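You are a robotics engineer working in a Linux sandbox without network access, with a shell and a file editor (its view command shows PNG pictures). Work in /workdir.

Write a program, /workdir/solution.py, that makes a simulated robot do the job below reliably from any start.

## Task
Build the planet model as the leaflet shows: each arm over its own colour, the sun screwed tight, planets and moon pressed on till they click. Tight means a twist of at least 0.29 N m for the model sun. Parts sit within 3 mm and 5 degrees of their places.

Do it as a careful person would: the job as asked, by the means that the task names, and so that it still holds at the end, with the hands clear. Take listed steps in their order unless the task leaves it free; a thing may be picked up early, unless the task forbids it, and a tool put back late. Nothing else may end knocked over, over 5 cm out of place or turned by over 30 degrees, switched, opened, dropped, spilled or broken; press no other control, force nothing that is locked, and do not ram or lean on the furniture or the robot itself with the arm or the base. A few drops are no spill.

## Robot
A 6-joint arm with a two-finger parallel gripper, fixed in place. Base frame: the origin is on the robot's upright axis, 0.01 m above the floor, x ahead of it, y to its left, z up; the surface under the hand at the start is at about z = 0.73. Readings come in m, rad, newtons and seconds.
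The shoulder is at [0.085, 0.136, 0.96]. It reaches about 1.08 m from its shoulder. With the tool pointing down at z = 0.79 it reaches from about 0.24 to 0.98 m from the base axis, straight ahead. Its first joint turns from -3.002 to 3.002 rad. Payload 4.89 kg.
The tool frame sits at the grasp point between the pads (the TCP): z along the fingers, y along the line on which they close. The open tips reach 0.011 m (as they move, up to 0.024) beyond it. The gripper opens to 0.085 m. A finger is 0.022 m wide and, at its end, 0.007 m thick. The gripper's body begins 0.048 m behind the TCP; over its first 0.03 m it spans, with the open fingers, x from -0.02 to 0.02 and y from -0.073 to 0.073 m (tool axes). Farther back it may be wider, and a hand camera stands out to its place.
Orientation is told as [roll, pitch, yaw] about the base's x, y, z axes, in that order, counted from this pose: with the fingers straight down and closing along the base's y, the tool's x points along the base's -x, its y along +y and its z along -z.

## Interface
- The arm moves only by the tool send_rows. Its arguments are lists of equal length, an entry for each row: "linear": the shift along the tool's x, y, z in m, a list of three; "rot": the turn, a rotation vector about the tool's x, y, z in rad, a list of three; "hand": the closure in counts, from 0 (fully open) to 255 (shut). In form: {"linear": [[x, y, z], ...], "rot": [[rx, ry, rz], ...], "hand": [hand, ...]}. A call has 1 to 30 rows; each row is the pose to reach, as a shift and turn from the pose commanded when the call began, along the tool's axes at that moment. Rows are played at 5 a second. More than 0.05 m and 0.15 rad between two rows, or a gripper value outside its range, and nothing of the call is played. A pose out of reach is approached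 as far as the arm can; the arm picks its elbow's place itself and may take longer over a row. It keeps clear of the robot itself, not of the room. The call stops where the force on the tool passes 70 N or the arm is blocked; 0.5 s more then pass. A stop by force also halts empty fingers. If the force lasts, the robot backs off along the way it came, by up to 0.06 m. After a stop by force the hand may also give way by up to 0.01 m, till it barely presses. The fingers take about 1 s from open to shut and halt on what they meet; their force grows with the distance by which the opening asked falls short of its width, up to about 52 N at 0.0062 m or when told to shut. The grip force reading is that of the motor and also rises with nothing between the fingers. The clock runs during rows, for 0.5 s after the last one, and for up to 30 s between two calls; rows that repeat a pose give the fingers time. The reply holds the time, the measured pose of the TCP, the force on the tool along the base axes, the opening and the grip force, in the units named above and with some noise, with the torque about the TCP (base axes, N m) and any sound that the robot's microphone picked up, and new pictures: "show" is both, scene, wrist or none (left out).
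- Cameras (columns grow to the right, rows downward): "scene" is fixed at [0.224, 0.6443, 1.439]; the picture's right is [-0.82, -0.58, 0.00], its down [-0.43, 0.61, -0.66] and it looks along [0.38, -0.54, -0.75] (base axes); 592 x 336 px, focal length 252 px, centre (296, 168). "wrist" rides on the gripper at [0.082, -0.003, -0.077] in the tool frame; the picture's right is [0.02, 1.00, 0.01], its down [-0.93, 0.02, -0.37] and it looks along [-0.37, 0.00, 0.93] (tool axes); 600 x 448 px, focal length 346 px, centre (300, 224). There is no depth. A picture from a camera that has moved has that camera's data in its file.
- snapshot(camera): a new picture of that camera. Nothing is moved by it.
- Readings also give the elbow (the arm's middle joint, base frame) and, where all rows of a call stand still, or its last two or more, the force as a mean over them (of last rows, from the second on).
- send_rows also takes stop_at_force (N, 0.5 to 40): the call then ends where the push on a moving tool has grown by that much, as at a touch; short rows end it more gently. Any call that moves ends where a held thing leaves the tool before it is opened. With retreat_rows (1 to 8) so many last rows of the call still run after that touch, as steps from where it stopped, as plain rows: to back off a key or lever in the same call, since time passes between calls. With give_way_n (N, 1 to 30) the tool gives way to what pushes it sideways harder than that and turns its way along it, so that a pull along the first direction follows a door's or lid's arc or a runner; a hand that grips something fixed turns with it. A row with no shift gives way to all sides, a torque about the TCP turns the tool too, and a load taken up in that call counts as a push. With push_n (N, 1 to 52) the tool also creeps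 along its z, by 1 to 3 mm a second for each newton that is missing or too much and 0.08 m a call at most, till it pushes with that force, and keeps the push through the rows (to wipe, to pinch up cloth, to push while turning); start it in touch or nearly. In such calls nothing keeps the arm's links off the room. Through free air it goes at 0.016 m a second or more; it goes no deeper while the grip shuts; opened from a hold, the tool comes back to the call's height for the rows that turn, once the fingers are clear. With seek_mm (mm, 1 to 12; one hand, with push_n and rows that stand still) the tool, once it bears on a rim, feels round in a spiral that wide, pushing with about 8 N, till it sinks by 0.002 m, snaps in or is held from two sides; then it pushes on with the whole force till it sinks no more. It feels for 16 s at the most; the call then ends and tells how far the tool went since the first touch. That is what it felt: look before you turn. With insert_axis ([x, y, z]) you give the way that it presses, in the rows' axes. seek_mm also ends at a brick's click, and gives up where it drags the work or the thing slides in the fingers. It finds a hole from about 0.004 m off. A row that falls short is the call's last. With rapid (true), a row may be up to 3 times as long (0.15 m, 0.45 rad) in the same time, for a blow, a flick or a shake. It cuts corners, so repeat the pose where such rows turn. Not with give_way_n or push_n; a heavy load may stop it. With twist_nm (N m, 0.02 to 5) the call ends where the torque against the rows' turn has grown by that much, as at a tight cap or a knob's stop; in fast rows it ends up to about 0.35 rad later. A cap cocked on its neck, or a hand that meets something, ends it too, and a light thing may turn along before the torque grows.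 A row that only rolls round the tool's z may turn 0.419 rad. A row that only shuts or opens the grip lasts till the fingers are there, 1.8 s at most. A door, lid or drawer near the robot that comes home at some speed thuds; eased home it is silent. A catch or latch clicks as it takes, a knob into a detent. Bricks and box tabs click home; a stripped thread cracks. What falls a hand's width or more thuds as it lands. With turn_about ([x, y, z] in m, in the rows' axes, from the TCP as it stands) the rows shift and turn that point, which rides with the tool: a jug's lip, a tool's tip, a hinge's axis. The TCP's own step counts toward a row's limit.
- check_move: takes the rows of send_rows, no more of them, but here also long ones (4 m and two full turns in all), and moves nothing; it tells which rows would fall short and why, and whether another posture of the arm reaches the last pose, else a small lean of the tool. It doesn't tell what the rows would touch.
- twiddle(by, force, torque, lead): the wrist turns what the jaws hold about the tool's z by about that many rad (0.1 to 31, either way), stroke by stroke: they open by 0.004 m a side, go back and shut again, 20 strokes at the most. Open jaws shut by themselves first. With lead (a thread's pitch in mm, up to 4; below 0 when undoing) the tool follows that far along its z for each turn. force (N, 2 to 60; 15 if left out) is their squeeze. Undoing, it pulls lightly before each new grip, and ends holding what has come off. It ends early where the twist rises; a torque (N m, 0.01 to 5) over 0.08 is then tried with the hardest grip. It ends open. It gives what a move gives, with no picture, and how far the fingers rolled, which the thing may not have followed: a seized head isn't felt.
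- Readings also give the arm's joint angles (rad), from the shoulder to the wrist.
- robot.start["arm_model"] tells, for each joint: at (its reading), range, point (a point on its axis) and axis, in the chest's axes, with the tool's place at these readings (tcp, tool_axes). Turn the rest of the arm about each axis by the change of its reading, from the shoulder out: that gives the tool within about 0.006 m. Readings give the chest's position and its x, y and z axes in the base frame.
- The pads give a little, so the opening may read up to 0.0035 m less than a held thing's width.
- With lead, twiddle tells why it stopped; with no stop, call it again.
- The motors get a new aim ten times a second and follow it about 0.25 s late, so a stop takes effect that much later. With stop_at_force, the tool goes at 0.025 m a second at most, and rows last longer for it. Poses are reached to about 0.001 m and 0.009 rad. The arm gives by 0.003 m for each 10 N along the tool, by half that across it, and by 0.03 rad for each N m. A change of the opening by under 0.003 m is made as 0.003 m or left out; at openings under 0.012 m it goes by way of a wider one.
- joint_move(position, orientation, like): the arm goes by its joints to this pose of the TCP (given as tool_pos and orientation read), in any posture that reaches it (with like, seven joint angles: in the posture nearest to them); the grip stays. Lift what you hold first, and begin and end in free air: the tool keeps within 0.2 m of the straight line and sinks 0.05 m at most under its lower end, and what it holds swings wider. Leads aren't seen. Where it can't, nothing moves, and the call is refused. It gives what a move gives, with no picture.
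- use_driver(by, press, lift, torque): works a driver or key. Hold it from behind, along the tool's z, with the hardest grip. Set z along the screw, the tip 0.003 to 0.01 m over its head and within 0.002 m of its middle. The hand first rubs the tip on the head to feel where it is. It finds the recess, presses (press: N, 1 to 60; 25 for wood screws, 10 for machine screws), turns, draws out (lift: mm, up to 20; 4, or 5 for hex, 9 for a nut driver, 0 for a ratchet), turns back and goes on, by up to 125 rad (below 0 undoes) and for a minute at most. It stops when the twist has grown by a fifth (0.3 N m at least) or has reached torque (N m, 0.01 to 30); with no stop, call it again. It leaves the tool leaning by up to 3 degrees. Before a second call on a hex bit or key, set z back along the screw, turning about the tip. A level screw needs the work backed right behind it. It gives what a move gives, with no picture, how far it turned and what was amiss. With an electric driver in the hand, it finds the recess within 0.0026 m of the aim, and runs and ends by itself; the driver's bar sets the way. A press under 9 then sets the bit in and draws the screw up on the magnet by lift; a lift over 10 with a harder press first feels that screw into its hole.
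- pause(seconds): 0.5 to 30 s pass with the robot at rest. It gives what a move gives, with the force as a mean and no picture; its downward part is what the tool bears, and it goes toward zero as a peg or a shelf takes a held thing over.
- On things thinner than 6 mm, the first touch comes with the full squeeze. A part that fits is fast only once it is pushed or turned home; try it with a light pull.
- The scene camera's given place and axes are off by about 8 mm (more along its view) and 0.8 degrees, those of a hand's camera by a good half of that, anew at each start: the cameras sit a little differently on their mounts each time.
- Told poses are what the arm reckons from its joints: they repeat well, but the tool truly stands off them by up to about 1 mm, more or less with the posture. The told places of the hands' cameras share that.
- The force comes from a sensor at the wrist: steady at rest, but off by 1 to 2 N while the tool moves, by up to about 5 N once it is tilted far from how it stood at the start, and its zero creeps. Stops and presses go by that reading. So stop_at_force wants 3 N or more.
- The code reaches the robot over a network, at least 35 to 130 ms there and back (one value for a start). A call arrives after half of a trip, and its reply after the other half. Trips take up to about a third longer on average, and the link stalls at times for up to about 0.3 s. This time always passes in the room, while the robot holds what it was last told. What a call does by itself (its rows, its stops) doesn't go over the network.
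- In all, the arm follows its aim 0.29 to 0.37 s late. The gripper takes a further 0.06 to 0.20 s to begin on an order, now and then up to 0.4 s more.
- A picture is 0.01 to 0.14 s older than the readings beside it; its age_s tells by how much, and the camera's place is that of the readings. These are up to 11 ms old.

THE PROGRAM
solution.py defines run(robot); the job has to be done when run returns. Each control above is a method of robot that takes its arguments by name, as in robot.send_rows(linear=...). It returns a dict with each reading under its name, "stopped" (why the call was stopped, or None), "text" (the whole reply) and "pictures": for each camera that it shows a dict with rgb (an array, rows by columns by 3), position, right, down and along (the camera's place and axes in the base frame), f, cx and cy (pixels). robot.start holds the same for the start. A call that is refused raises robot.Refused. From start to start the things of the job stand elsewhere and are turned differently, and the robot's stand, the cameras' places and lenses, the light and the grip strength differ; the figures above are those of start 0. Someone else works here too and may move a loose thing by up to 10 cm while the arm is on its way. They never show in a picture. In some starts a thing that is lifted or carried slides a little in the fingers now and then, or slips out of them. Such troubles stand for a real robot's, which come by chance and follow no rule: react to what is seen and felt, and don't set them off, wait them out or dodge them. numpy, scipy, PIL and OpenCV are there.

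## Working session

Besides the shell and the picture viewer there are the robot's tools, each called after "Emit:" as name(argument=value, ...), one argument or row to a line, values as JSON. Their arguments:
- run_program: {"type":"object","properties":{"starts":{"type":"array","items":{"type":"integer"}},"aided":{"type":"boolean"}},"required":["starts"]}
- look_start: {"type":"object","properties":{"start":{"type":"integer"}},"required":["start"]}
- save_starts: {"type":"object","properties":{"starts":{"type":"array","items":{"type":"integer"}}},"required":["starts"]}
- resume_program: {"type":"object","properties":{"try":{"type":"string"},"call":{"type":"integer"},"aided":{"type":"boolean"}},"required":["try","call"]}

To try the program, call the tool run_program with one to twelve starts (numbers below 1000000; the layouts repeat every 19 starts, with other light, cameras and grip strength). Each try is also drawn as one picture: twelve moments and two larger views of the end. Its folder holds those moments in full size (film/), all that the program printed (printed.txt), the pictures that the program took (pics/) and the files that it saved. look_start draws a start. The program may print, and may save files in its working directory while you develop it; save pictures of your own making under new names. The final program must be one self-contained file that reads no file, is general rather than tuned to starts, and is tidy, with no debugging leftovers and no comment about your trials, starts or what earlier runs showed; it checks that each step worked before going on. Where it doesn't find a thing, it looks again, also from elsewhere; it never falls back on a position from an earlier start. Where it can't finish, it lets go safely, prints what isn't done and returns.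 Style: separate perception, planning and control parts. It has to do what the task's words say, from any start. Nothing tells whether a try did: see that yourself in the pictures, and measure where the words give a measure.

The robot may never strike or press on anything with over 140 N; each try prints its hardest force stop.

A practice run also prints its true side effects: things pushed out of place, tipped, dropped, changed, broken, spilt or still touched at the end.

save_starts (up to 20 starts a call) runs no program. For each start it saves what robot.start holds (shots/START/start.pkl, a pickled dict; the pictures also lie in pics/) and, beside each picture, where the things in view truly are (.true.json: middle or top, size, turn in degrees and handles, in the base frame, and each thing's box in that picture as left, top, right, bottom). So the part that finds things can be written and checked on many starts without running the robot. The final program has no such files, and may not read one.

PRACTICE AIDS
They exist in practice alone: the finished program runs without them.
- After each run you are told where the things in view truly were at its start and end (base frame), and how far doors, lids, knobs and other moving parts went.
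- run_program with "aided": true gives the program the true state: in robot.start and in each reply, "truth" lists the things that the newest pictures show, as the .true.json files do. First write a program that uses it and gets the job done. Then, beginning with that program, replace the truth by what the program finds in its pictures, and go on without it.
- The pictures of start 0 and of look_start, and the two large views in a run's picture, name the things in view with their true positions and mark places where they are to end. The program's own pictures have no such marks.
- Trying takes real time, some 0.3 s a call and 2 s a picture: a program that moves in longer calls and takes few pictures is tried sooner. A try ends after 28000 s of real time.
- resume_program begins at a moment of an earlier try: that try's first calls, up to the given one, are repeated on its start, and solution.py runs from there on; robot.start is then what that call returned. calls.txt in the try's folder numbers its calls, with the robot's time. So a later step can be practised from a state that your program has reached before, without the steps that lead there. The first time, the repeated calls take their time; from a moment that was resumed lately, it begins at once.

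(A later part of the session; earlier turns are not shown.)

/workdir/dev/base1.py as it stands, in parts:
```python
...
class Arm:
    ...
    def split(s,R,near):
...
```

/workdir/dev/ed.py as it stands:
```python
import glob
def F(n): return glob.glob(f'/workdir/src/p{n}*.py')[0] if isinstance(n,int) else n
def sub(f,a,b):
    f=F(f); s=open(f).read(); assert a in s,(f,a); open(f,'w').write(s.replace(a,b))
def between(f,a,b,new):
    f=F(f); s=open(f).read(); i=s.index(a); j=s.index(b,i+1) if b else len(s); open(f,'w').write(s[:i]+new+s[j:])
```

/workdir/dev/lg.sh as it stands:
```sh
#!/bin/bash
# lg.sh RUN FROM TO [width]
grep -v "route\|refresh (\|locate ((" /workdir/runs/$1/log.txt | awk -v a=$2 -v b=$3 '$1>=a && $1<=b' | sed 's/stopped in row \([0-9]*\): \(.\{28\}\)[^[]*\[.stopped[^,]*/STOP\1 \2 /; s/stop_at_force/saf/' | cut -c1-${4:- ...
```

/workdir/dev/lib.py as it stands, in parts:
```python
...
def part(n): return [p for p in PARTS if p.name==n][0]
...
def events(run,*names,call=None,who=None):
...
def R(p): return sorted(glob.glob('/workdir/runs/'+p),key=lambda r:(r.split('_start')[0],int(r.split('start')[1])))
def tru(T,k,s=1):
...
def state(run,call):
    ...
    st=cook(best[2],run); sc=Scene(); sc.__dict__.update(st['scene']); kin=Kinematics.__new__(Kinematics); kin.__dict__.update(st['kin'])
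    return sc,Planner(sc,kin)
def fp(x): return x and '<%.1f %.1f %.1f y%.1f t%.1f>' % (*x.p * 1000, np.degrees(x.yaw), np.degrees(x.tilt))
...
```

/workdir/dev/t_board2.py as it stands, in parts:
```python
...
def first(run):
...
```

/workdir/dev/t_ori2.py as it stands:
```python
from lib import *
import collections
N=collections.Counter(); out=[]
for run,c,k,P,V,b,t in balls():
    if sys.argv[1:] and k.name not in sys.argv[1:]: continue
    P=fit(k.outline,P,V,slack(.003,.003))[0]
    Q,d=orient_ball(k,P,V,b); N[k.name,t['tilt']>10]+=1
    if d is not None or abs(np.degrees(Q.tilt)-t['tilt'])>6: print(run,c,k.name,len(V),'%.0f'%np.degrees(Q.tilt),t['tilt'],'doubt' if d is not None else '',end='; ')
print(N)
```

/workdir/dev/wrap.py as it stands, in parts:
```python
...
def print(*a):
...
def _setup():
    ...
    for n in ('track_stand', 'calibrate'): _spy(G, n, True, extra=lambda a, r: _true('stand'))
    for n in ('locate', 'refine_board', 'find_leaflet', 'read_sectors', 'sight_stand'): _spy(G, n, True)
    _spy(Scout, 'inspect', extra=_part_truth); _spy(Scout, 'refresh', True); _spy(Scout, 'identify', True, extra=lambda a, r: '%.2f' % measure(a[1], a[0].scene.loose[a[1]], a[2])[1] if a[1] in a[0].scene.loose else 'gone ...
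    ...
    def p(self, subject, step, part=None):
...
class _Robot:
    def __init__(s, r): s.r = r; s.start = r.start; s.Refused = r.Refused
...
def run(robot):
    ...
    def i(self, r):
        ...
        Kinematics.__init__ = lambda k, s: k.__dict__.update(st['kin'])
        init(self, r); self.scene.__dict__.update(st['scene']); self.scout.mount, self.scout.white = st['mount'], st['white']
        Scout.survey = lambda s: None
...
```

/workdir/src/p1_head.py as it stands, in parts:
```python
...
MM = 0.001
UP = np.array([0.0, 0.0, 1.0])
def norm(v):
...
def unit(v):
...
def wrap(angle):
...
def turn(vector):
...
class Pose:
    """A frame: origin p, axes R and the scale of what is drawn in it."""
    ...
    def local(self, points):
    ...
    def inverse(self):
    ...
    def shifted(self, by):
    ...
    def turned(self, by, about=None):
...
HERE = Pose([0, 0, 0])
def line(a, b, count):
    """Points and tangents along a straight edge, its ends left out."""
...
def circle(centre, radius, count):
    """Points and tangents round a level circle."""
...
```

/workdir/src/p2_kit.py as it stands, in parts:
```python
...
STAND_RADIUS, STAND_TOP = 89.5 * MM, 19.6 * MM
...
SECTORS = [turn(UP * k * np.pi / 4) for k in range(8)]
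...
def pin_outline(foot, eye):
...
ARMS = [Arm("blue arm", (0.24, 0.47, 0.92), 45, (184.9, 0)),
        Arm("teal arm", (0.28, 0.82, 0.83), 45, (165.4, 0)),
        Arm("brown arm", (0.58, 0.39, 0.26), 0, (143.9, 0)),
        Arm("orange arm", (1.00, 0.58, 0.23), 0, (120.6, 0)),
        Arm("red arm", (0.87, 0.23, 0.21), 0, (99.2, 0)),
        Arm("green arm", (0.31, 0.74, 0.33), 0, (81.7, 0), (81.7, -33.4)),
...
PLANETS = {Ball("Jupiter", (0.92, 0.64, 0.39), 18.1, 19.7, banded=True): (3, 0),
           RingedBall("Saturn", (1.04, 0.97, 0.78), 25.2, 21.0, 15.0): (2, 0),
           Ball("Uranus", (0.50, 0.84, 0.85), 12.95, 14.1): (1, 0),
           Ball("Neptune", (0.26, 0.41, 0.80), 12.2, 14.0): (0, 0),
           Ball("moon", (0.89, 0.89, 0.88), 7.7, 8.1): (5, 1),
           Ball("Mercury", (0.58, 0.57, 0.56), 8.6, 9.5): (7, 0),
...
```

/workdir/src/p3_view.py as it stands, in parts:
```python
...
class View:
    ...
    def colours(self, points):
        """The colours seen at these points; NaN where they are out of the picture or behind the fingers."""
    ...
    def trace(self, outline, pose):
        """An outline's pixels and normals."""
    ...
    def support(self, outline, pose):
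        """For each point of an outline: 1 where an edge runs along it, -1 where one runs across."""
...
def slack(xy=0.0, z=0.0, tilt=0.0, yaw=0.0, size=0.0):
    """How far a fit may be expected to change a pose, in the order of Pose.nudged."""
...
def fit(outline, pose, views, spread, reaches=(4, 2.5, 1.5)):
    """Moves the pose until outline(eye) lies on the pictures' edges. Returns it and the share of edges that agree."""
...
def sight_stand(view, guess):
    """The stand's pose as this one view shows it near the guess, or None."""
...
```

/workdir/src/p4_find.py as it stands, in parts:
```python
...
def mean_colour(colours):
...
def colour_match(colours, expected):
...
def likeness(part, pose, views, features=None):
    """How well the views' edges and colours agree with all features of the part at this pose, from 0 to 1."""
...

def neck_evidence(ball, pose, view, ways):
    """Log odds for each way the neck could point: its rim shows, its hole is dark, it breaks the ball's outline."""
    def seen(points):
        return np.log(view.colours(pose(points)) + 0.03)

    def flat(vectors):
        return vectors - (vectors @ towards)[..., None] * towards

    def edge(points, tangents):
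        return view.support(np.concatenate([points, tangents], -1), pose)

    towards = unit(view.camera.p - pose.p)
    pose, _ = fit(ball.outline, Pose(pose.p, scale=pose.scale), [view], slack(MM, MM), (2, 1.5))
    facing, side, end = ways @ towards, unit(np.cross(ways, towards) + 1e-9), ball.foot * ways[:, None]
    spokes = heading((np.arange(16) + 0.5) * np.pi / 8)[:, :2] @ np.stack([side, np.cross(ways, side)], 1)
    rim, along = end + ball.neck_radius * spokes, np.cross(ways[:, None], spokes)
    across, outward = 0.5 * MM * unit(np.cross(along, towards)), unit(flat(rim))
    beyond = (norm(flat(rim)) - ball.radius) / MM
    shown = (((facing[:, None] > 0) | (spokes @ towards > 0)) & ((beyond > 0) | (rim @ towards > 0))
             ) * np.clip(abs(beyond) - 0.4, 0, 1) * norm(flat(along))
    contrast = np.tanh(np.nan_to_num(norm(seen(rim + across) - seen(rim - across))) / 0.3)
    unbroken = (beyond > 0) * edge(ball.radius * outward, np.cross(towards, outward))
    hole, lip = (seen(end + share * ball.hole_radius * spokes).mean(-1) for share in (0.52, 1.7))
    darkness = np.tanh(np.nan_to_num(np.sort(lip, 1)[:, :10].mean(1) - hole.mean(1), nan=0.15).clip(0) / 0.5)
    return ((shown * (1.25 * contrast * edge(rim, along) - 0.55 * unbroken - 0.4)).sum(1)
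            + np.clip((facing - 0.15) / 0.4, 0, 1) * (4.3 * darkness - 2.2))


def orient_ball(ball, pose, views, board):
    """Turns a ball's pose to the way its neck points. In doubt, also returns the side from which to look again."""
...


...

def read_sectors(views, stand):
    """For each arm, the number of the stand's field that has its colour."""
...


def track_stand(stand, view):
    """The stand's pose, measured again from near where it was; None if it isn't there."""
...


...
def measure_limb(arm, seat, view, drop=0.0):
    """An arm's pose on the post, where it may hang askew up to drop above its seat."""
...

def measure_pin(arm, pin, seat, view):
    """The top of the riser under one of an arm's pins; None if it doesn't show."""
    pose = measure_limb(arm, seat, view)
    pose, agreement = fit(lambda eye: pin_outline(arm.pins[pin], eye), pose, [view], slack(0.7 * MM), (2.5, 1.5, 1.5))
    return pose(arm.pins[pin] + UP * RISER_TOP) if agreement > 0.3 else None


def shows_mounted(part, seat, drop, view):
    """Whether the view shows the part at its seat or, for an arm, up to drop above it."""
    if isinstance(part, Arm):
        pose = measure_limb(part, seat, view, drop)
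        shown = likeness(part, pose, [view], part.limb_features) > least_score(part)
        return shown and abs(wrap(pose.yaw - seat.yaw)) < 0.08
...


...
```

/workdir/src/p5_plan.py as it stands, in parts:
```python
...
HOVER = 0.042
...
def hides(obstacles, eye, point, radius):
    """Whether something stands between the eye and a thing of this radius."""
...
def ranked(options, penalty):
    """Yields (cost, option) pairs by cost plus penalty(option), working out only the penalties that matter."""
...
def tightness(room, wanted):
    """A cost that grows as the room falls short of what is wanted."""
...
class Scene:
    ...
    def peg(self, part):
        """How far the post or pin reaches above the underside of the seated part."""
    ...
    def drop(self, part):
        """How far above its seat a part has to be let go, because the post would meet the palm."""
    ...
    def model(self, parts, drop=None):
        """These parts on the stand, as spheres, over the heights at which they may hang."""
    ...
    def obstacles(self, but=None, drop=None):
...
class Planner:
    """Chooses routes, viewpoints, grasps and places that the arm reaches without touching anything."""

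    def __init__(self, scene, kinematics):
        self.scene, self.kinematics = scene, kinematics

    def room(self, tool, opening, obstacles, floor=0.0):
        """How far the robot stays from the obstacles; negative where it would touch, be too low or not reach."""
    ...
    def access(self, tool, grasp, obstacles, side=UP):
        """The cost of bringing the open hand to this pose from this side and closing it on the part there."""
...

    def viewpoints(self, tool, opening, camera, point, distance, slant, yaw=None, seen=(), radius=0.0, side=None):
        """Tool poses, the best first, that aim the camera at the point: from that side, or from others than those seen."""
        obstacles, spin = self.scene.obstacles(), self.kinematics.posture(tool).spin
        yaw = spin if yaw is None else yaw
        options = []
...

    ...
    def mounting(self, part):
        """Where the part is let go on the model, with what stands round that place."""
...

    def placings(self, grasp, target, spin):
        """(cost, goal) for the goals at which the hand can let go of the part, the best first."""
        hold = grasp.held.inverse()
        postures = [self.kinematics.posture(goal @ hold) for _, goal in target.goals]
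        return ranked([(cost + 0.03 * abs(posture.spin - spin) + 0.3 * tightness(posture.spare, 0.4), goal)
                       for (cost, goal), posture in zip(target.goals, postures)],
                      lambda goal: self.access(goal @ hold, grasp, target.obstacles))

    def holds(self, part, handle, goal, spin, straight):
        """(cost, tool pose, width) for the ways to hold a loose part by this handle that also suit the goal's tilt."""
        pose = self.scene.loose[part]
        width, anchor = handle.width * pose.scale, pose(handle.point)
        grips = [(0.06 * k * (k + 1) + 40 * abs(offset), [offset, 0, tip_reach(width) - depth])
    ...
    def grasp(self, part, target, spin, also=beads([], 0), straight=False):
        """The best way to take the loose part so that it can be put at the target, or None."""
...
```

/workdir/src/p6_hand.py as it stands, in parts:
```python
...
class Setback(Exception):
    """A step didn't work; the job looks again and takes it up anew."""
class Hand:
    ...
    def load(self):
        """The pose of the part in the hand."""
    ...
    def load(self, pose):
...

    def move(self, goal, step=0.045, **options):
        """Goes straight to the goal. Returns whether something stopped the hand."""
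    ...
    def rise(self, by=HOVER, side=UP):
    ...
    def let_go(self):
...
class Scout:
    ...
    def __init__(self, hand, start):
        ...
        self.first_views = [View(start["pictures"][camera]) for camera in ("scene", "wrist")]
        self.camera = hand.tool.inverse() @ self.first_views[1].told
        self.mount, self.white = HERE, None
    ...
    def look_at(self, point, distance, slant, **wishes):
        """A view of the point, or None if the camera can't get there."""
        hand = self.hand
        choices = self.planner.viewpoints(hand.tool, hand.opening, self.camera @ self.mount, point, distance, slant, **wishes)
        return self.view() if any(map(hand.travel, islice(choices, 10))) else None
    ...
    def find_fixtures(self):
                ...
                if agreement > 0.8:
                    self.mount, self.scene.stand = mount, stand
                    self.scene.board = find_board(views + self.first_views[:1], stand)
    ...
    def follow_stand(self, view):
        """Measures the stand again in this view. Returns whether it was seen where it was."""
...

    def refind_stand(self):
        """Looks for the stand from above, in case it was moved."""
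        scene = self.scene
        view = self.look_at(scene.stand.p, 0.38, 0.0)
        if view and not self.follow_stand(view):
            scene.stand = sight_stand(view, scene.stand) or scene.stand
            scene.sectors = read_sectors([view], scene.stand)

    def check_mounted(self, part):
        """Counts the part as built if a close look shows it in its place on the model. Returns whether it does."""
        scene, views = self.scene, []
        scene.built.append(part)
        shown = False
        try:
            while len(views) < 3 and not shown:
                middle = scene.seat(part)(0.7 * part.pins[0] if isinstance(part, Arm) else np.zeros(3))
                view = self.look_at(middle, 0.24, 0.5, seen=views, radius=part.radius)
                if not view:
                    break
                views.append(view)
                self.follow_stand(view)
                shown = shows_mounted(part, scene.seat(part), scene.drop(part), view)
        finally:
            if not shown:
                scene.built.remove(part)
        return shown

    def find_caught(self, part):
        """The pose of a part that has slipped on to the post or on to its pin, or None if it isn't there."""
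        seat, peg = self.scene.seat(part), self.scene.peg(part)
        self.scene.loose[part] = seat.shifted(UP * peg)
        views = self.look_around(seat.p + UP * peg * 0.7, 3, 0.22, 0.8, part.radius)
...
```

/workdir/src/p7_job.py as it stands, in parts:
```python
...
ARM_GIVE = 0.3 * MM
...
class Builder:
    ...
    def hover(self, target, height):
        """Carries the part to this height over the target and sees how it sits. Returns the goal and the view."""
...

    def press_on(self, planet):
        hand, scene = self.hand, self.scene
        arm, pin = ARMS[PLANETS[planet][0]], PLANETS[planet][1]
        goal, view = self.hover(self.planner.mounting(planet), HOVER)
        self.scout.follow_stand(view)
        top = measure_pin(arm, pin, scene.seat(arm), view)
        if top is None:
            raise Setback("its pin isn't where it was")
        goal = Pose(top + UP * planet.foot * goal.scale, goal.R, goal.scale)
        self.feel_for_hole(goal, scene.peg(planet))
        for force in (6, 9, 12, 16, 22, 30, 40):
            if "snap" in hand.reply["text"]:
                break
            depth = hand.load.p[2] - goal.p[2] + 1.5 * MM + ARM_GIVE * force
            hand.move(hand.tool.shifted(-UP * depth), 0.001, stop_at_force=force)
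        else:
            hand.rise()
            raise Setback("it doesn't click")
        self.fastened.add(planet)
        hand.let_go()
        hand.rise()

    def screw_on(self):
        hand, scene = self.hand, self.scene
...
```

```bash
cd /workdir && dev/lg.sh 026_start30 1003 1016 250 | cut -c1-225; dev/lg.sh 026_start30 1048 1056 250 | cut -c1-225; dev/lg.sh 026_start28 1048 1060 250 | cut -c1-225
```

```text
1003 2081.0     . 2 255  [0.7472, 0.3282, 0.9008] [-0.005, -0.007, -0.647] F [-1.6, -0.9, -0.3] T 0.01 w 0.0351  
1004 2082.1     . 2 255 {'show': 'wrist'} [0.7471, 0.3281, 0.9009] [-0.005, -0.005, -0.648] F [-1.4, -0.5, 0.2] T 0.01 w 0.0351  
1004 2082.1 measure_held (Jupiter <747.5 327.6 884.5 y2.9 t0.1> <747.1 328.1 900.9 y142.9 t179.6> v1004 True) -> <747.5 327.7 884.6 y2.9 t0.1>  TRUE@1004 [0.748, 0.328, 0.884] y-129.0 t0 z[0.865, 0.903]
1004 2082.1 track_stand (<666.6 238.7 740.7 y3.0 t0.0> v1004) -> None  TRUE@1004 [0.668, 0.239, 0.815] y-50.0 t0 z[0.741, 0.89]
1004 2082.1 measure_pin (orange arm 0 <666.6 238.7 800.9 y48.0 t0.0> v1004) -> [0.7495 0.3257 0.8222]  TRUE@1004 [0.71, 0.275, 0.815] y40.0 t0 z[0.801, 0.829]
1005 2083.5     . 3 255  [0.7494, 0.3255, 0.8679] [-0.005, -0.005, -0.648] F [-1.5, -0.7, 0.2] T 0.0 w 0.0351  
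1006 2086.7     . 12 255 {'saf': 4} [0.7488, 0.3258, 0.8583] [-0.005, -0.005, -0.648] F [-2.1, 0.0, 0.7] T 0.01 w 0.0351 STOP12 the force on the tool change , as far along as the tool got"]
1006 2086.7 lower ( <749.5 325.7 841.9 y3.0 t0.0> 0.0093 4 0.001) -> 0.0001593  end<749.2 325.4 842.0 y2.9 t0.1>
1007 2088.3     . 4 255 {'saf': 6} [0.749, 0.3261, 0.8581] [-0.005, -0.005, -0.648] F [-2.0, 0.4, 0.3] T 0.02 w 0.0351 STOP4 the force on the tool change , as far along as the tool got"]
1008 2090.5     . 5 255 {'saf': 9} [0.7487, 0.3259, 0.8581] [-0.005, -0.005, -0.648] F [-1.6, 0.5, 0.4] T 0.02 w 0.0351 STOP5 the force on the tool change , as far along as the tool got"]
1009 2092.4     . 6 255 {'saf': 12} [0.7492, 0.3268, 0.8577] [-0.002, -0.005, -0.647] F [-5.1, 2.7, 9.0] T 0.01 w 0.0351  
1010 2094.3     . 6 255 {'saf': 16} [0.7491, 0.3276, 0.8565] [0.002, -0.012, -0.648] F [-6.5, 4.3, 19.2] T 0.0 w 0.0351  
1011 2096.4     . 7 255 {'saf': 22} [0.7508, 0.329, 0.855] [0.017, -0.024, -0.644] F [-5.7, 7.4, 25.6] T 0.06 w 0.0351  
1012 2098.7     . 8 255 {'saf': 30} [0.7526, 0.3302, 0.8532] [0.028, -0.033, -0.64] F [-0.4, 11.1, 34.1] T 0.12 w 0.0351  
1013 2101.2     . 9 255 {'saf': 40} [0.7488, 0.3249, 0.8266] [0.002, -0.016, -0.647] F [-3.3, -0.9, 5.0] T -0.02 w 0.0351  
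1014 2102.7     . 4 255  [0.749, 0.3247, 0.8664] [0.004, -0.014, -0.646] F [-1.2, -0.6, -1.1] T 0.01 w 0.0351  
1014 2102.7 PRINT Jupiter: it doesn't click
1014 2102.7 > set_down ( T61)
1015 2103.7     . 1 255  [0.7491, 0.3247, 0.9008] [0.004, -0.014, -0.646] F [-1.6, -0.3, -0.5] T 0.01 w 0.0351  
1016 2105.2     . 4 255  [0.6023, 0.3723, 0.901] [-0.003, -0.004, -0.698] F [-1.2, -0.5, -0.3] T 0.0 w 0.0351  
1048 2159.1     . 4 255  [0.7685, 0.3128, 0.8998] [0.01, -0.005, 1.297] F [-1.5, -0.4, -0.3] T 0.0 w 0.0348  
1049 2160.2     . 2 255 {'show': 'wrist'} [0.7685, 0.3128, 0.8997] [0.01, -0.003, 1.297] F [-1.5, -0.4, -0.5] T 0.0 w 0.0348  
1049 2160.2 measure_held (Jupiter <767.8 311.7 883.9 y4.1 t0.5> <768.5 312.8 899.7 y-105.7 t179.4> v1049 True) -> <767.9 311.6 884.5 y4.1 t0.5>  TRUE@1049 [0.768, 0.312, 0.883] y-128.0 t1 z[0.864, 0.902]
1049 2160.2 track_stand (<667.2 245.4 740.7 y-10.9 t0.4> v1049) -> <666.9 245.2 740.7 y-10.9 t0.4>  TRUE@1049 [0.667, 0.245, 0.815] y-56.0 t0 z[0.741, 0.89]
1049 2160.2 measure_pin (orange arm 0 <667.1 244.8 801.0 y34.1 t0.4> v1049) -> [0.7674 0.3109 0.8224]  TRUE@1049 [0.713, 0.276, 0.815] y33.0 t0 z[0.801, 0.829]
1050 2161.5     . 3 255  [0.7684, 0.3122, 0.8662] [0.009, -0.003, 1.297] F [-1.7, -0.7, -0.5] T 0.01 w 0.0348  
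1051 2164.8     . 12 255 {'saf': 4} [0.768, 0.3118, 0.8574] [0.014, -0.002, 1.297] F [-1.7, -0.1, -1.7] T 0.0 w 0.0348 stopped in row 12: the force on the tool changed by as much as was ask ['heard: snap', "stopped in row 12:
1051 2164.8 lower ( <767.4 310.9 842.1 y4.1 t0.4> 0.0093 4 0.001) -> 0.0001414  end<767.4 310.6 842.2 y4.1 t0.7>
1052 2166.2     . 2 112  [0.7688, 0.3115, 0.8585] [0.003, -0.008, 1.297] F [-1.1, -1.0, -0.4] T 0.01 w 0.0476  
1053 2167.7     . 4 112  [0.7691, 0.3116, 0.9] [0.003, -0.008, 1.297] F [-1.4, -0.3, -0.4] T -0.01 w 0.0476  
1054 2168.9     . 2 112  [0.7593, 0.2916, 0.9714] [0.045, -0.077, 1.323] F [-1.4, 0.2, -0.5] T -0.01 w 0.0476  
1055 2170.0     . 2 112 {'show': 'wrist'} [0.7593, 0.2918, 0.9713] [0.047, -0.077, 1.323] F [-0.7, -0.5, -0.1] T 0.01 w 0.0476  
1055 2170.0 track_stand (<666.9 245.2 740.7 y-10.9 t0.4> v1055) -> <667.0 245.1 740.7 y-11.0 t0.4>  TRUE@1055 [0.667, 0.245, 0.815] y-56.0 t0 z[0.741, 0.89]
1055 2170.0 shows_mounted (Jupiter <767.2 311.8 842.1 y34.0 t0.4> 0 v1055) -> True  TRUE@1055 [0.768, 0.311, 0.841] y-128.0 t0 z[0.822, 0.86]
1055 2170.0 > clear_away ( moon)
1056 2172.6     . 5 112  [0.8238, 0.1535, 0.8321] [0.01, -0.674, 1.373] F [-0.4, -0.1, 0.2] T 0.05 w 0.0476  
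1048 2304.6     . 3 255  [0.6665, 0.256, 0.8995] [0.012, 0.003, -1.075] F [0.0, 0.5, 0.3] T -0.02 w 0.0341  
1049 2305.7     . 2 255 {'show': 'wrist'} [0.6668, 0.256, 0.8993] [0.011, 0.003, -1.075] F [-0.1, 0.4, 0.2] T -0.01 w 0.0341  
1049 2305.7 measure_held (Jupiter <667.0 255.6 883.1 y-1.4 t0.7> <666.8 256.0 899.3 y118.4 t179.3> v1049 True) -> <667.1 255.7 884.0 y-1.4 t0.7>  TRUE@1049 [0.669, 0.254, 0.884] y-131.0 t1 z[0.865, 0.903]
1049 2305.7 track_stand (<695.2 141.6 741.3 y13.8 t0.8> v1049) -> <695.6 142.7 741.3 y14.0 t0.8>  TRUE@1049 [0.697, 0.141, 0.815] y-121.0 t0 z[0.742, 0.889]
1049 2305.7 measure_pin (orange arm 0 <695.8 142.0 800.4 y104.0 t0.8> v1049) -> [0.6667 0.2559 0.8228]  TRUE@1049 [0.743, 0.112, 0.815] y-32.0 t0 z[0.801, 0.829]
1050 2307.0     . 3 255  [0.6669, 0.2562, 0.8671] [0.011, 0.003, -1.075] F [-0.5, 0.4, 0.5] T -0.01 w 0.0341  
1051 2310.1     . 12 255 {'saf': 4} [0.6672, 0.2562, 0.8558] [0.011, 0.003, -1.075] F [-0.3, 0.1, 1.0] T -0.01 w 0.0341  
1051 2310.1 lower ( <666.7 255.9 842.1 y-1.2 t0.8> 0.0093 4 0.001) -> -0.001675  end<667.5 255.9 840.5 y-1.4 t0.7>
1052 2311.2     . 2 255 {'saf': 6} [0.6672, 0.2563, 0.8549] [0.011, 0.003, -1.075] F [-0.1, 0.6, 0.8] T 0.0 w 0.0341  
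1053 2312.1     . 1 255 {'saf': 9} [0.668, 0.2567, 0.8536] [0.011, 0.003, -1.075] F [-0.4, 0.5, 0.5] T 0.0 w 0.0341  
1054 2313.2     . 2 255 {'saf': 12} [0.6679, 0.2566, 0.8525] [0.011, 0.003, -1.075] F [-0.4, 0.5, 0.6] T -0.01 w 0.0341  
1055 2314.3     . 2 255 {'saf': 16} [0.668, 0.257, 0.8515] [0.011, 0.003, -1.075] F [-0.3, 0.1, 0.7] T -0.01 w 0.0341  
1056 2315.4     . 2 255 {'saf': 22} [0.6687, 0.2575, 0.8493] [0.011, 0.003, -1.075] F [-0.2, 0.7, 0.7] T 0.0 w 0.0341  
1057 2316.7     . 3 255 {'saf': 30} [0.6689, 0.2576, 0.8475] [0.012, 0.003, -1.075] F [-0.4, 0.4, 0.9] T 0.0 w 0.0341  
1058 2318.2     . 4 255 {'saf': 40} [0.6696, 0.2581, 0.8448] [0.011, 0.003, -1.075] F [-0.4, 0.3, 1.1] T 0.0 w 0.0341  
1059 2319.7     . 4 255  [0.669, 0.2576, 0.8869] [0.012, 0.003, -1.075] F [-0.1, 0.0, 0.5] T -0.02 w 0.0341  
1059 2319.7 PRINT Jupiter: it doesn't click
1059 2319.7 > set_down ( T61)
1060 2321.0     . 2 255  [0.6965, 0.316, 0.8608] [0.002, 0.004, -1.058] F [-0.5, 0.3, 0.3] T -0.01 w 0.0341  
```

```bash
cd /workdir/dev && cat > t_pin2.py <<'EOF'
from lib import *
from collections import defaultdict
S=defaultdict(list)
def ev(k,pin,seat,v):
    P=measure_limb(k,seat,v)
    Q,ag=fit(lambda eye: pin_outline(k.pins[pin], eye), P, [v], slack(0.7 * MM), (2.5, 1.5, 1.5))
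    o=pin_outline(k.pins[pin],Q.local(v.camera.p))
    return ag,v.support(o,Q).mean(),float(colour_match(mean_colour(v.colours(Q(k.risers[5*pin:5*pin+5])))/v.white,k.colour)),norm(Q(k.pins[pin])-seat(k.pins[pin]))*1e3
for run in R('02[356]_*'):
    for n,c,(k,pin,seat,v),r,T in events(run,'measure_pin'):
        t=tru(T,k,seat.scale); ok=abs(wrap(np.radians(t['yaw'])-seat.yaw))<.05
        S[bool(ok)].append((*ev(k,pin,seat,v),run[-11:],c,k.name))
        if ok:
            for a in (-.14,.14): S[False].append((*ev(k,pin,seat.turned(UP*a),v),run[-11:],-c,k.name))
for ok in S:
    print(ok,len(S[ok]),np.percentile([x[:4] for x in S[ok]],[0,5,50,95,100],axis=0).round(2).tolist())
    for x in sorted(S[ok],key=lambda x:x[1]*x[2],reverse=not ok)[:8]: print('   %.2f %.2f %.2f %.1f %s %d %s'%x)
EOF
python t_pin2.py
```

```text
True 81 [[0.41, 0.3, 0.33, 0.01], [0.47, 0.47, 0.5, 0.1], [0.67, 0.61, 0.7, 0.59], [0.81, 0.72, 0.95, 1.41], [0.91, 0.78, 0.98, 3.23]]
   0.53 0.47 0.39 0.9 026_start29 1621 green arm
   0.62 0.62 0.33 0.9 026_start28 1527 green arm
   0.52 0.30 0.70 0.7 026_start28 1117 brown arm
   0.60 0.65 0.34 0.1 026_start22 2181 green arm
   0.67 0.53 0.50 1.4 026_start28 1329 grey arm
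   0.75 0.58 0.47 0.4 026_start29 933 orange arm
   0.76 0.49 0.56 0.3 /023_start4 444 brown arm
   0.74 0.50 0.61 0.6 /023_start8 373 orange arm
False 173 [[0.0, -0.35, 0.02, 0.0], [0.0, -0.16, 0.11, 0.26], [0.15, 0.03, 0.25, 2.31], [0.39, 0.31, 0.74, 5.94], [0.49, 0.43, 0.99, 8.24]]
   0.43 0.33 0.99 2.8 /023_start2 -471 green arm
   0.23 0.31 0.72 6.4 /023_start4 -444 brown arm
   0.35 0.27 0.75 0.8 026_start27 -2035 grey arm
   0.28 0.26 0.74 1.5 /023_start2 -526 yellow arm
   0.41 0.22 0.84 3.2 026_start27 -2061 grey arm
   0.24 0.43 0.40 1.0 026_start29 -933 orange arm
   0.20 0.24 0.69 0.5 026_start29 -1259 grey arm
   0.21 0.24 0.68 1.8 026_start29 -1207 grey arm
```

```bash
cd /workdir/dev && cat > e14.py <<'EOF'
from ed import *
between(4,'def measure_pin','def shows_mounted','''def measure_pin(arm, pin, seat, view):
    """The top of the riser under one of an arm's pins; None if it doesn't show."""
    def outline(eye):
        return pin_outline(arm.pins[pin], eye)

    pose, agreement = fit(outline, measure_limb(arm, seat, view), [view], slack(0.7 * MM), (2.5, 1.5, 1.5))
    riser = np.split(arm.risers, len(arm.pins))[pin]
    score = agreement * likeness(arm, pose, [view], lambda eye: [(outline(eye), riser)])
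    return pose(riser[-1]) if score > 0.08 else None


''')
between(4,'def read_sectors','def track_stand','''def field_votes(views, stand):
    """How well each of the stand's fields (columns) matches each arm's colour (rows)."""
    patch = np.array([[32, 0], [50, 9], [50, -9], [65, 13], [65, -13]]) @ np.eye(2, 3) * MM + UP * STAND_TOP
    colours = np.array([view.colours(stand([patch @ sector.T for sector in SECTORS])) / view.white for view in views])
    return np.array([colour_match(colours, arm.colour).sum((0, 2)) for arm in ARMS])


def read_sectors(views, stand):
    """For each arm, the number of the stand's field that has its colour."""
    return dict(zip(ARMS, linear_sum_assignment(field_votes(views, stand), maximize=True)[1]))


def recover_stand(stand, sectors, view):
    """The pose of a stand that has been moved or turned; None if the view doesn't show it."""
    sighting = sight_stand(view, stand)
    if sighting is None:
        return None
    choices = [Pose(sighting.p, turn(UP * sighting.yaw) @ sector, stand.scale) for sector in SECTORS]
    order = [sectors[arm] for arm in ARMS]
    return track_stand(max(choices, key=lambda pose: np.trace(field_votes([view], pose)[:, order])), view)


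''')
between(6,'    def refind_stand','    def find_caught','''    def refind_stand(self):
        """Looks for the stand from above, in case it was moved."""
        scene, views = self.scene, []
        for slant in (0.0, 0.4, 0.4):
            view = self.look_at(scene.stand.p, 0.38, slant, seen=views)
            if view is None or self.follow_stand(view):
                return
            views.append(view)
            scene.stand = recover_stand(scene.stand, scene.sectors, view) or scene.stand

    def check_mounted(self, part):
        """Counts the part as built if a close look shows it in its place on the model. Returns whether it does."""
        scene, views = self.scene, []
        scene.built.append(part)
        shown = False
        try:
            while len(views) < 3 and not shown:
                middle = scene.seat(part)(0.7 * part.pins[0] if isinstance(part, Arm) else np.zeros(3))
                view = self.look_at(middle, 0.24, 0.5, seen=views, radius=part.radius)
                if not view:
                    break
                views.append(view)
                if not self.follow_stand(view):
                    self.refind_stand()
                shown = shows_mounted(part, scene.seat(part), scene.drop(part), view)
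        finally:
            if not shown:
                scene.built.remove(part)
        return shown

''')
between(7,'    def press_on','    def screw_on','''    def press_on(self, planet):
        hand, scene = self.hand, self.scene
        arm, pin = ARMS[PLANETS[planet][0]], PLANETS[planet][1]
        goal, view = self.hover(self.planner.mounting(planet), HOVER)
        followed = self.scout.follow_stand(view)
        top = measure_pin(arm, pin, scene.seat(arm), view)
        if top is None and not followed:
            raise Setback("its pin isn't where it was")
        goal = Pose(scene.seat(planet).p if top is None else top + UP * planet.foot * goal.scale, goal.R, goal.scale)
        self.feel_for_hole(goal, scene.peg(planet))
        for force in (6, 9, 12, 16, 22, 30, 40):
            short = hand.load.p[2] - goal.p[2]
            if hand.heard_click() or short < -3 * MM - ARM_GIVE * force / 2 or (force > 12 and short > 2 * MM):
                break
            hand.move(hand.tool.shifted(-UP * (short + 1.5 * MM + ARM_GIVE * force)), 0.001, stop_at_force=force)
        if not hand.heard_click():
            hand.rise()
            raise Setback("it doesn't click")
        self.fastened.add(planet)
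        hand.let_go()
        hand.rise()

''')
sub(6,'''    def move(self, goal''','''    def heard_click(self):
        return any(sound in line for line in self.reply["text"].splitlines() if line.startswith("heard")
                   for sound in ("snap", "click"))

    def move(self, goal''')
sub(6,"sound in line for line in self.reply[\"text\"].splitlines() if line.startswith","sound in told for told in self.reply[\"text\"].splitlines() if told.startswith")
# the planner knows where the camera sits
sub(5,'''    def __init__(self, scene, kinematics):
        self.scene, self.kinematics = scene, kinematics
''','''    def __init__(self, scene, kinematics):
        self.scene, self.kinematics = scene, kinematics
        self.camera = HERE  # the wrist camera's pose in the tool frame
''')
sub(5,'def viewpoints(self, tool, opening, camera, point,','def viewpoints(self, tool, opening, point,')
sub(5,'obstacles, spin = self.scene.obstacles(), self.kinematics.posture(tool).spin\n','obstacles, spin, camera = self.scene.obstacles(), self.kinematics.posture(tool).spin, self.camera\n')
sub(6,'hand.opening, self.camera @ self.mount, point','hand.opening, point')
sub(6,'self.camera = hand.tool.inverse()','self.camera = self.planner.camera = hand.tool.inverse()')
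sub(6,'self.mount, self.scene.stand = mount, stand','self.mount, self.planner.camera, self.scene.stand = mount, self.camera @ mount, stand')
between(5,'    def placings','    def holds','''    def placings(self, grasp, target, spin):
        """(cost, goal) for the goals at which the hand can let go of the part, the best first."""
        def penalty(goal):
            unseen = hides(target.obstacles, (goal @ hold)(self.camera.p) + UP * HOVER, goal.p - UP * 0.01, 0.012)
            return self.access(goal @ hold, grasp, target.obstacles) + 0.4 * unseen

        hold = grasp.held.inverse()
        postures = [self.kinematics.posture(goal @ hold) for _, goal in target.goals]
        return ranked([(cost + 0.03 * abs(posture.spin - spin) + 0.3 * tightness(posture.spare, 0.4), goal)
                       for (cost, goal), posture in zip(target.goals, postures)], penalty)

''')
sub('wrap.py',"self.scout.mount, self.scout.white = st['mount'], st['white']","self.scout.mount, self.scout.white = st['mount'], st['white']; self.planner.camera = st['camera'] @ st['mount']")
sub('lib.py',"    return sc,Planner(sc,kin)","    pl=Planner(sc,kin); pl.camera=st['camera']@st['mount']; return sc,pl")
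sub('wrap.py',"'read_sectors', ","'read_sectors', 'recover_stand', ")
between(4,'def neck_evidence','def orient_ball','''def neck_evidence(ball, pose, view, ways):
    """Log odds for each way the neck could point: its rim shows, its hole is dark, it breaks the ball's outline."""
    def seen(points):
        return np.log(view.colours(pose(points)) + 0.03)

    def edge(points, tangents):
        return view.support(np.concatenate([points, tangents], -1), pose)

    pose, _ = fit(ball.outline, Pose(pose.p, scale=pose.scale), [view], slack(MM, MM), (2, 1.5))
    eye = pose.local(view.camera.p)
    towards, horizon = unit(eye), norm(ball.outline(eye)[0, :3])
    end, side = ball.foot * ways[:, None], unit(np.cross(ways, towards) + 1e-9)
    facing = (ways * unit(eye - ball.foot * ways)).sum(1)
    count = 16 * round(ball.neck_radius / (5 * MM))
    spokes = circle(np.zeros(3), 1, 2 * count)[1::2, :2] @ np.stack([side, np.cross(ways, side)], 1)
    rim, along = end + ball.neck_radius * spokes, np.cross(ways[:, None], spokes)
    flat = eye + (rim - eye) / (1 - rim @ eye / (eye @ eye))[..., None]
    across, outward, beyond = np.cross(along, towards), unit(flat), (norm(flat) - horizon) / MM
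    shown = (((facing[:, None] > 0) | (spokes @ towards > 0)) & ((beyond > 0) | (rim @ eye > ball.radius ** 2))
             ) * np.clip(abs(beyond) - 0.4, 0, 1) * norm(across)
    contrast = norm(seen(rim + 0.5 * MM * unit(across)) - seen(rim - 0.5 * MM * unit(across)))
    unbroken = (beyond > 0) * edge(horizon * outward, np.cross(towards, outward))
    hole, lip = (seen(end + share * ball.hole_radius * spokes).mean(-1) for share in (0.52, 1.7))
    darkness = np.nan_to_num(np.sort(lip, 1)[:, :count * 5 // 8].mean(1) - hole.mean(1), nan=0.15).clip(0)
    return ((shown * (1.25 * np.tanh(np.nan_to_num(contrast) / 0.3) * edge(rim, along) - 0.55 * unbroken - 0.4)).sum(1)
            + np.clip((facing - 0.1) / 0.4, 0, 1) * (4.3 * np.tanh(darkness / 0.5) - 2.2))


''')
EOF
python e14.py; grep -ho "heard: [a-z, ]*" ../runs/02[356]*/log.txt | sort | uniq -c; time python t_ori2.py;  python t_sun.py 026s28:474 026s30:641 026s30:599
```

```text
     62 heard: snap
      9 heard: thud
      2 heard: thud, thud
      1 heard: thud, thud, thud
      1 heard: thud, thud, thud, thud
021s9 500 Neptune 3 53 50 doubt; 023s0 241 sun 3 0 0 doubt; 023s0 377 Neptune 3 0 0 doubt; 023s0 438 moon 3 0 0 doubt; 023s0 477 moon 3 0 67 doubt; 023s0 500 moon 3 67 67 doubt; 023s0 519 moon 3 0 67 doubt; 023s0 538 moon 3 116 122 doubt; 023s3 429 moon 3 0 0 doubt; 023s3 448 moon 3 0 68 doubt; 023s3 808 moon 3 65 68 doubt; 023s4 348 sun 3 0 0 doubt; 023s4 456 Uranus 3 49 49 doubt; 023s4 521 moon 3 0 0 doubt; 023s4 544 moon 3 0 122 doubt; 023s4 621 moon 3 70 68 doubt; 023s8 293 sun 3 0 0 doubt; 023s14 442 Uranus 3 89 90 doubt; 023s14 461 Uranus 3 0 47 doubt; 024s4 145 Mercury 9 63 62 doubt; 024s7 105 moon 9 65 68 doubt; 024s7 137 moon 9 65 68 doubt; 024s13 193 moon 9 115 122 ; 024s13 226 moon 9 115 122 ;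 025s17 441 sun 7 51 0 doubt; 026s22 538 sun 7 0 0 doubt; 026s23 2502 Uranus 7 49 49 doubt; 026s27 1882 Mercury 3 0 62 ; 026s27 2125 Earth 4 88 90 doubt; 026s28 474 sun 3 0 54 ; 026s28 515 sun 3 53 54 doubt; 026s28 1432 Venus 3 0 0 doubt; 026s29 1563 Venus 3 54 55 doubt; 026s30 599 sun 4 0 54 doubt; 026s30 641 sun 3 0 54 ; 026s30 717 sun 7 51 54 doubt; Counter({('Jupiter', False): 26, ('Jupiter', True): 23, ('Uranus', False): 19, ('Neptune', False): 19, ('moon', False): 19, ('Venus', False): 18, ('sun', True): 18, ('Mercury', False): 17, ('Earth', False): 16, ('Mercury', True): 15, ('sun', False): 14, ('moon', True): 14, ('Mars', False): 13, ('Uranus', True): 11, ('Neptune', True): 8, ('Venus', True): 8, ('Mars', True): 5, ('Earth', True): 3})
026s28 474 [-2.4202  0.8785 -0.6424] [0.     0.3275 3.5554] 56.10723325514693 3.9656944421305833
026s30 599 [-1.3919 -0.2809 -0.8674 -0.2867] [ 0.     -1.7877  2.6793  0.9488] 53.4668747522399 2.6896639260975004
026s30 641 [ 0.4022 -0.4679  0.8277] [2.8074 1.0168 0.    ] 56.10723325514693 3.824172434598607
real	1m10.999s
user	1m6.902s
sys	0m4.788s
```

View /workdir/tmp/m.png

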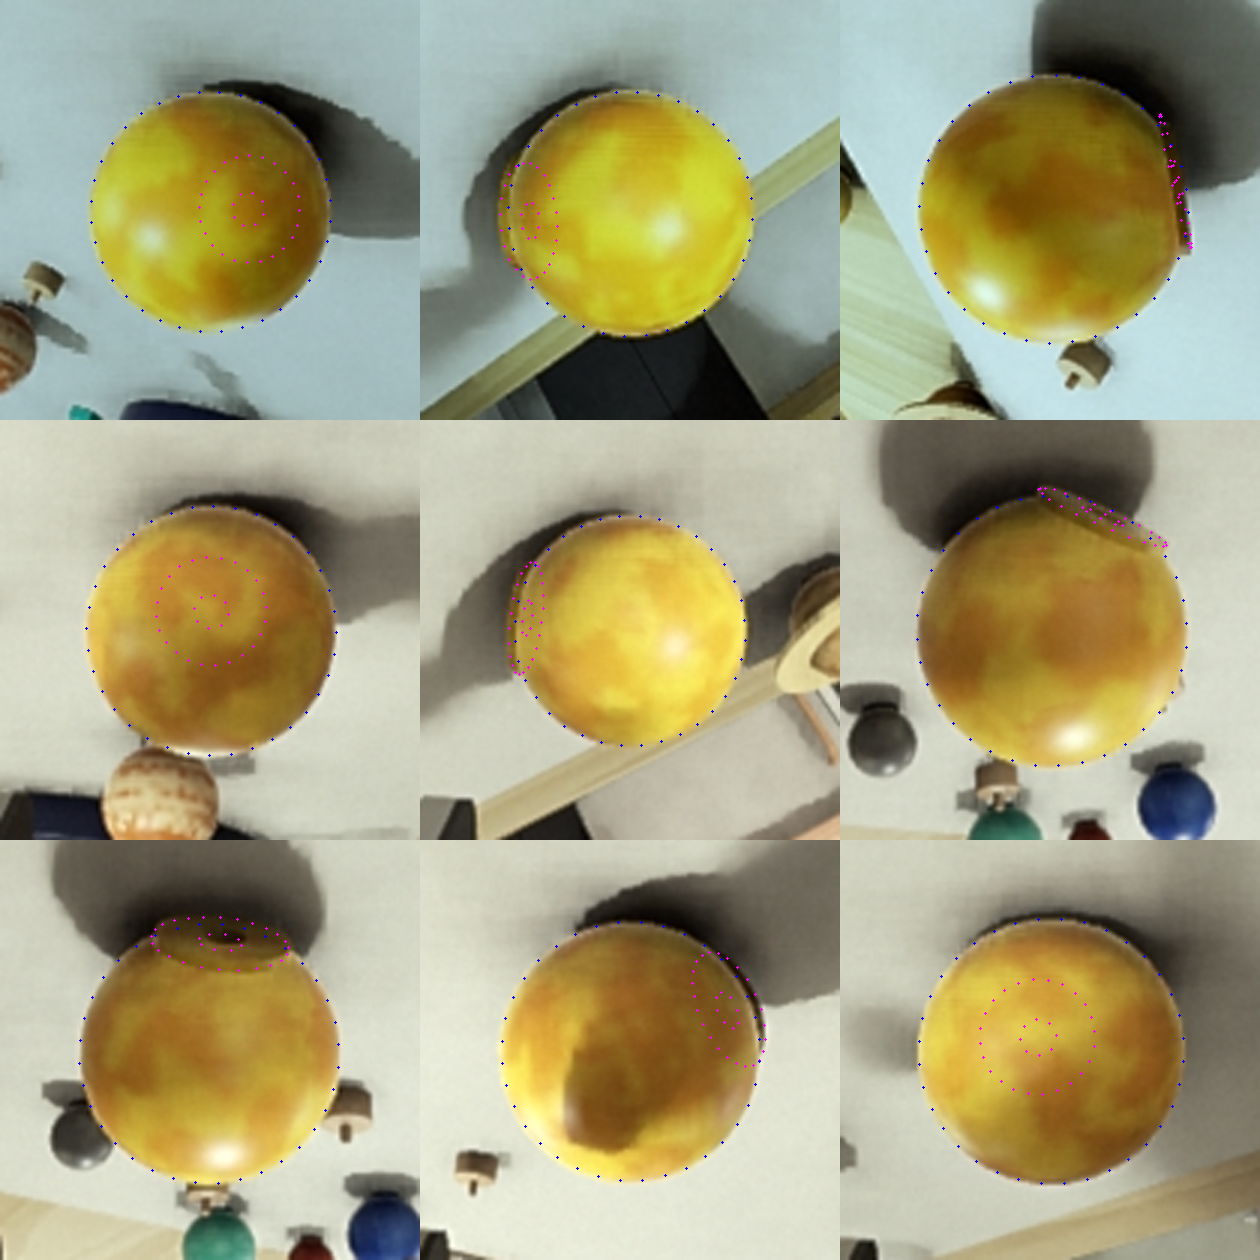

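```bash
cd /workdir && ls && ls src dev runs | head -150 && wc -l src/*
```

```text
dev
pics
runs
shots
solution.py
src
start0
tmp
dev:
base0.py
base1.py
build.py
c1.py
e1.py
e10.py
e11.py
e12.py
e13.py
e14.py
e2.py
e3.py
e4.py
e5.py
e6.py
e7.py
e8.py
e9.py
ed.py
feat.py
lg.sh
lib.py
mkset.py
mont.py
pr.sh
prep.py
st.py
t_b.py
t_board2.py
t_bv.py
t_cal.py
t_cal2.py
t_col.py
t_dep.py
t_det.py
t_dim.py
t_fp.py
t_held.py
t_leaf.py
t_loc.py
t_mm.py
t_moon.py
t_neck.py
t_ori.py
t_ori2.py
t_peg.py
t_pin.py
t_pin2.py
t_plan.py
t_show.py
t_sm.py
t_sm2.py
t_st.py
t_stand.py
t_sun.py
t_surv.py
t_tum.py
train.py
vis0.py
wrap.py
x_balls.py
x_drop.py
x_flip.py

runs:
002_start0
003_start0
004_start0
005_start0
006_start0
008_start14
008_start15
009_start0
010_start0
011_start0
012_start0
012_start19
012_start38
013_start38
014_start38
015_start38
016_start1
016_start10
016_start14
016_start15
016_start2
016_start3
016_start4
016_start5
016_start6
016_start7
016_start8
016_start9
017_start15
017_start18
017_start21
017_start26
017_start3
017_start4
017_start5
017_start6
017_start8
018_start0
018_start14
018_start5
019_start0
020_start0
020_start1
020_start14
020_start15
020_start2
020_start3
020_start4
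020_start5
020_start8
020_start9
021_start0
021_start2
021_start9
022_start9
023_start0
023_start14
023_start2
023_start3
023_start4
023_start8
024_start11
024_start12
024_start13
024_start16
024_start17
024_start3
024_start4
024_start7
025_start11
025_start12
025_start13
025_start16
025_start17
025_start20
025_start24
025_start25
026_start22
026_start23
026_start27
026_start28
026_start29
026_start30

  118 src/p1_head.py
  187 src/p2_kit.py
  183 src/p3_view.py
  447 src/p4_find.py
  400 src/p5_plan.py
  329 src/p6_hand.py
  268 src/p7_job.py
 1932 total
```

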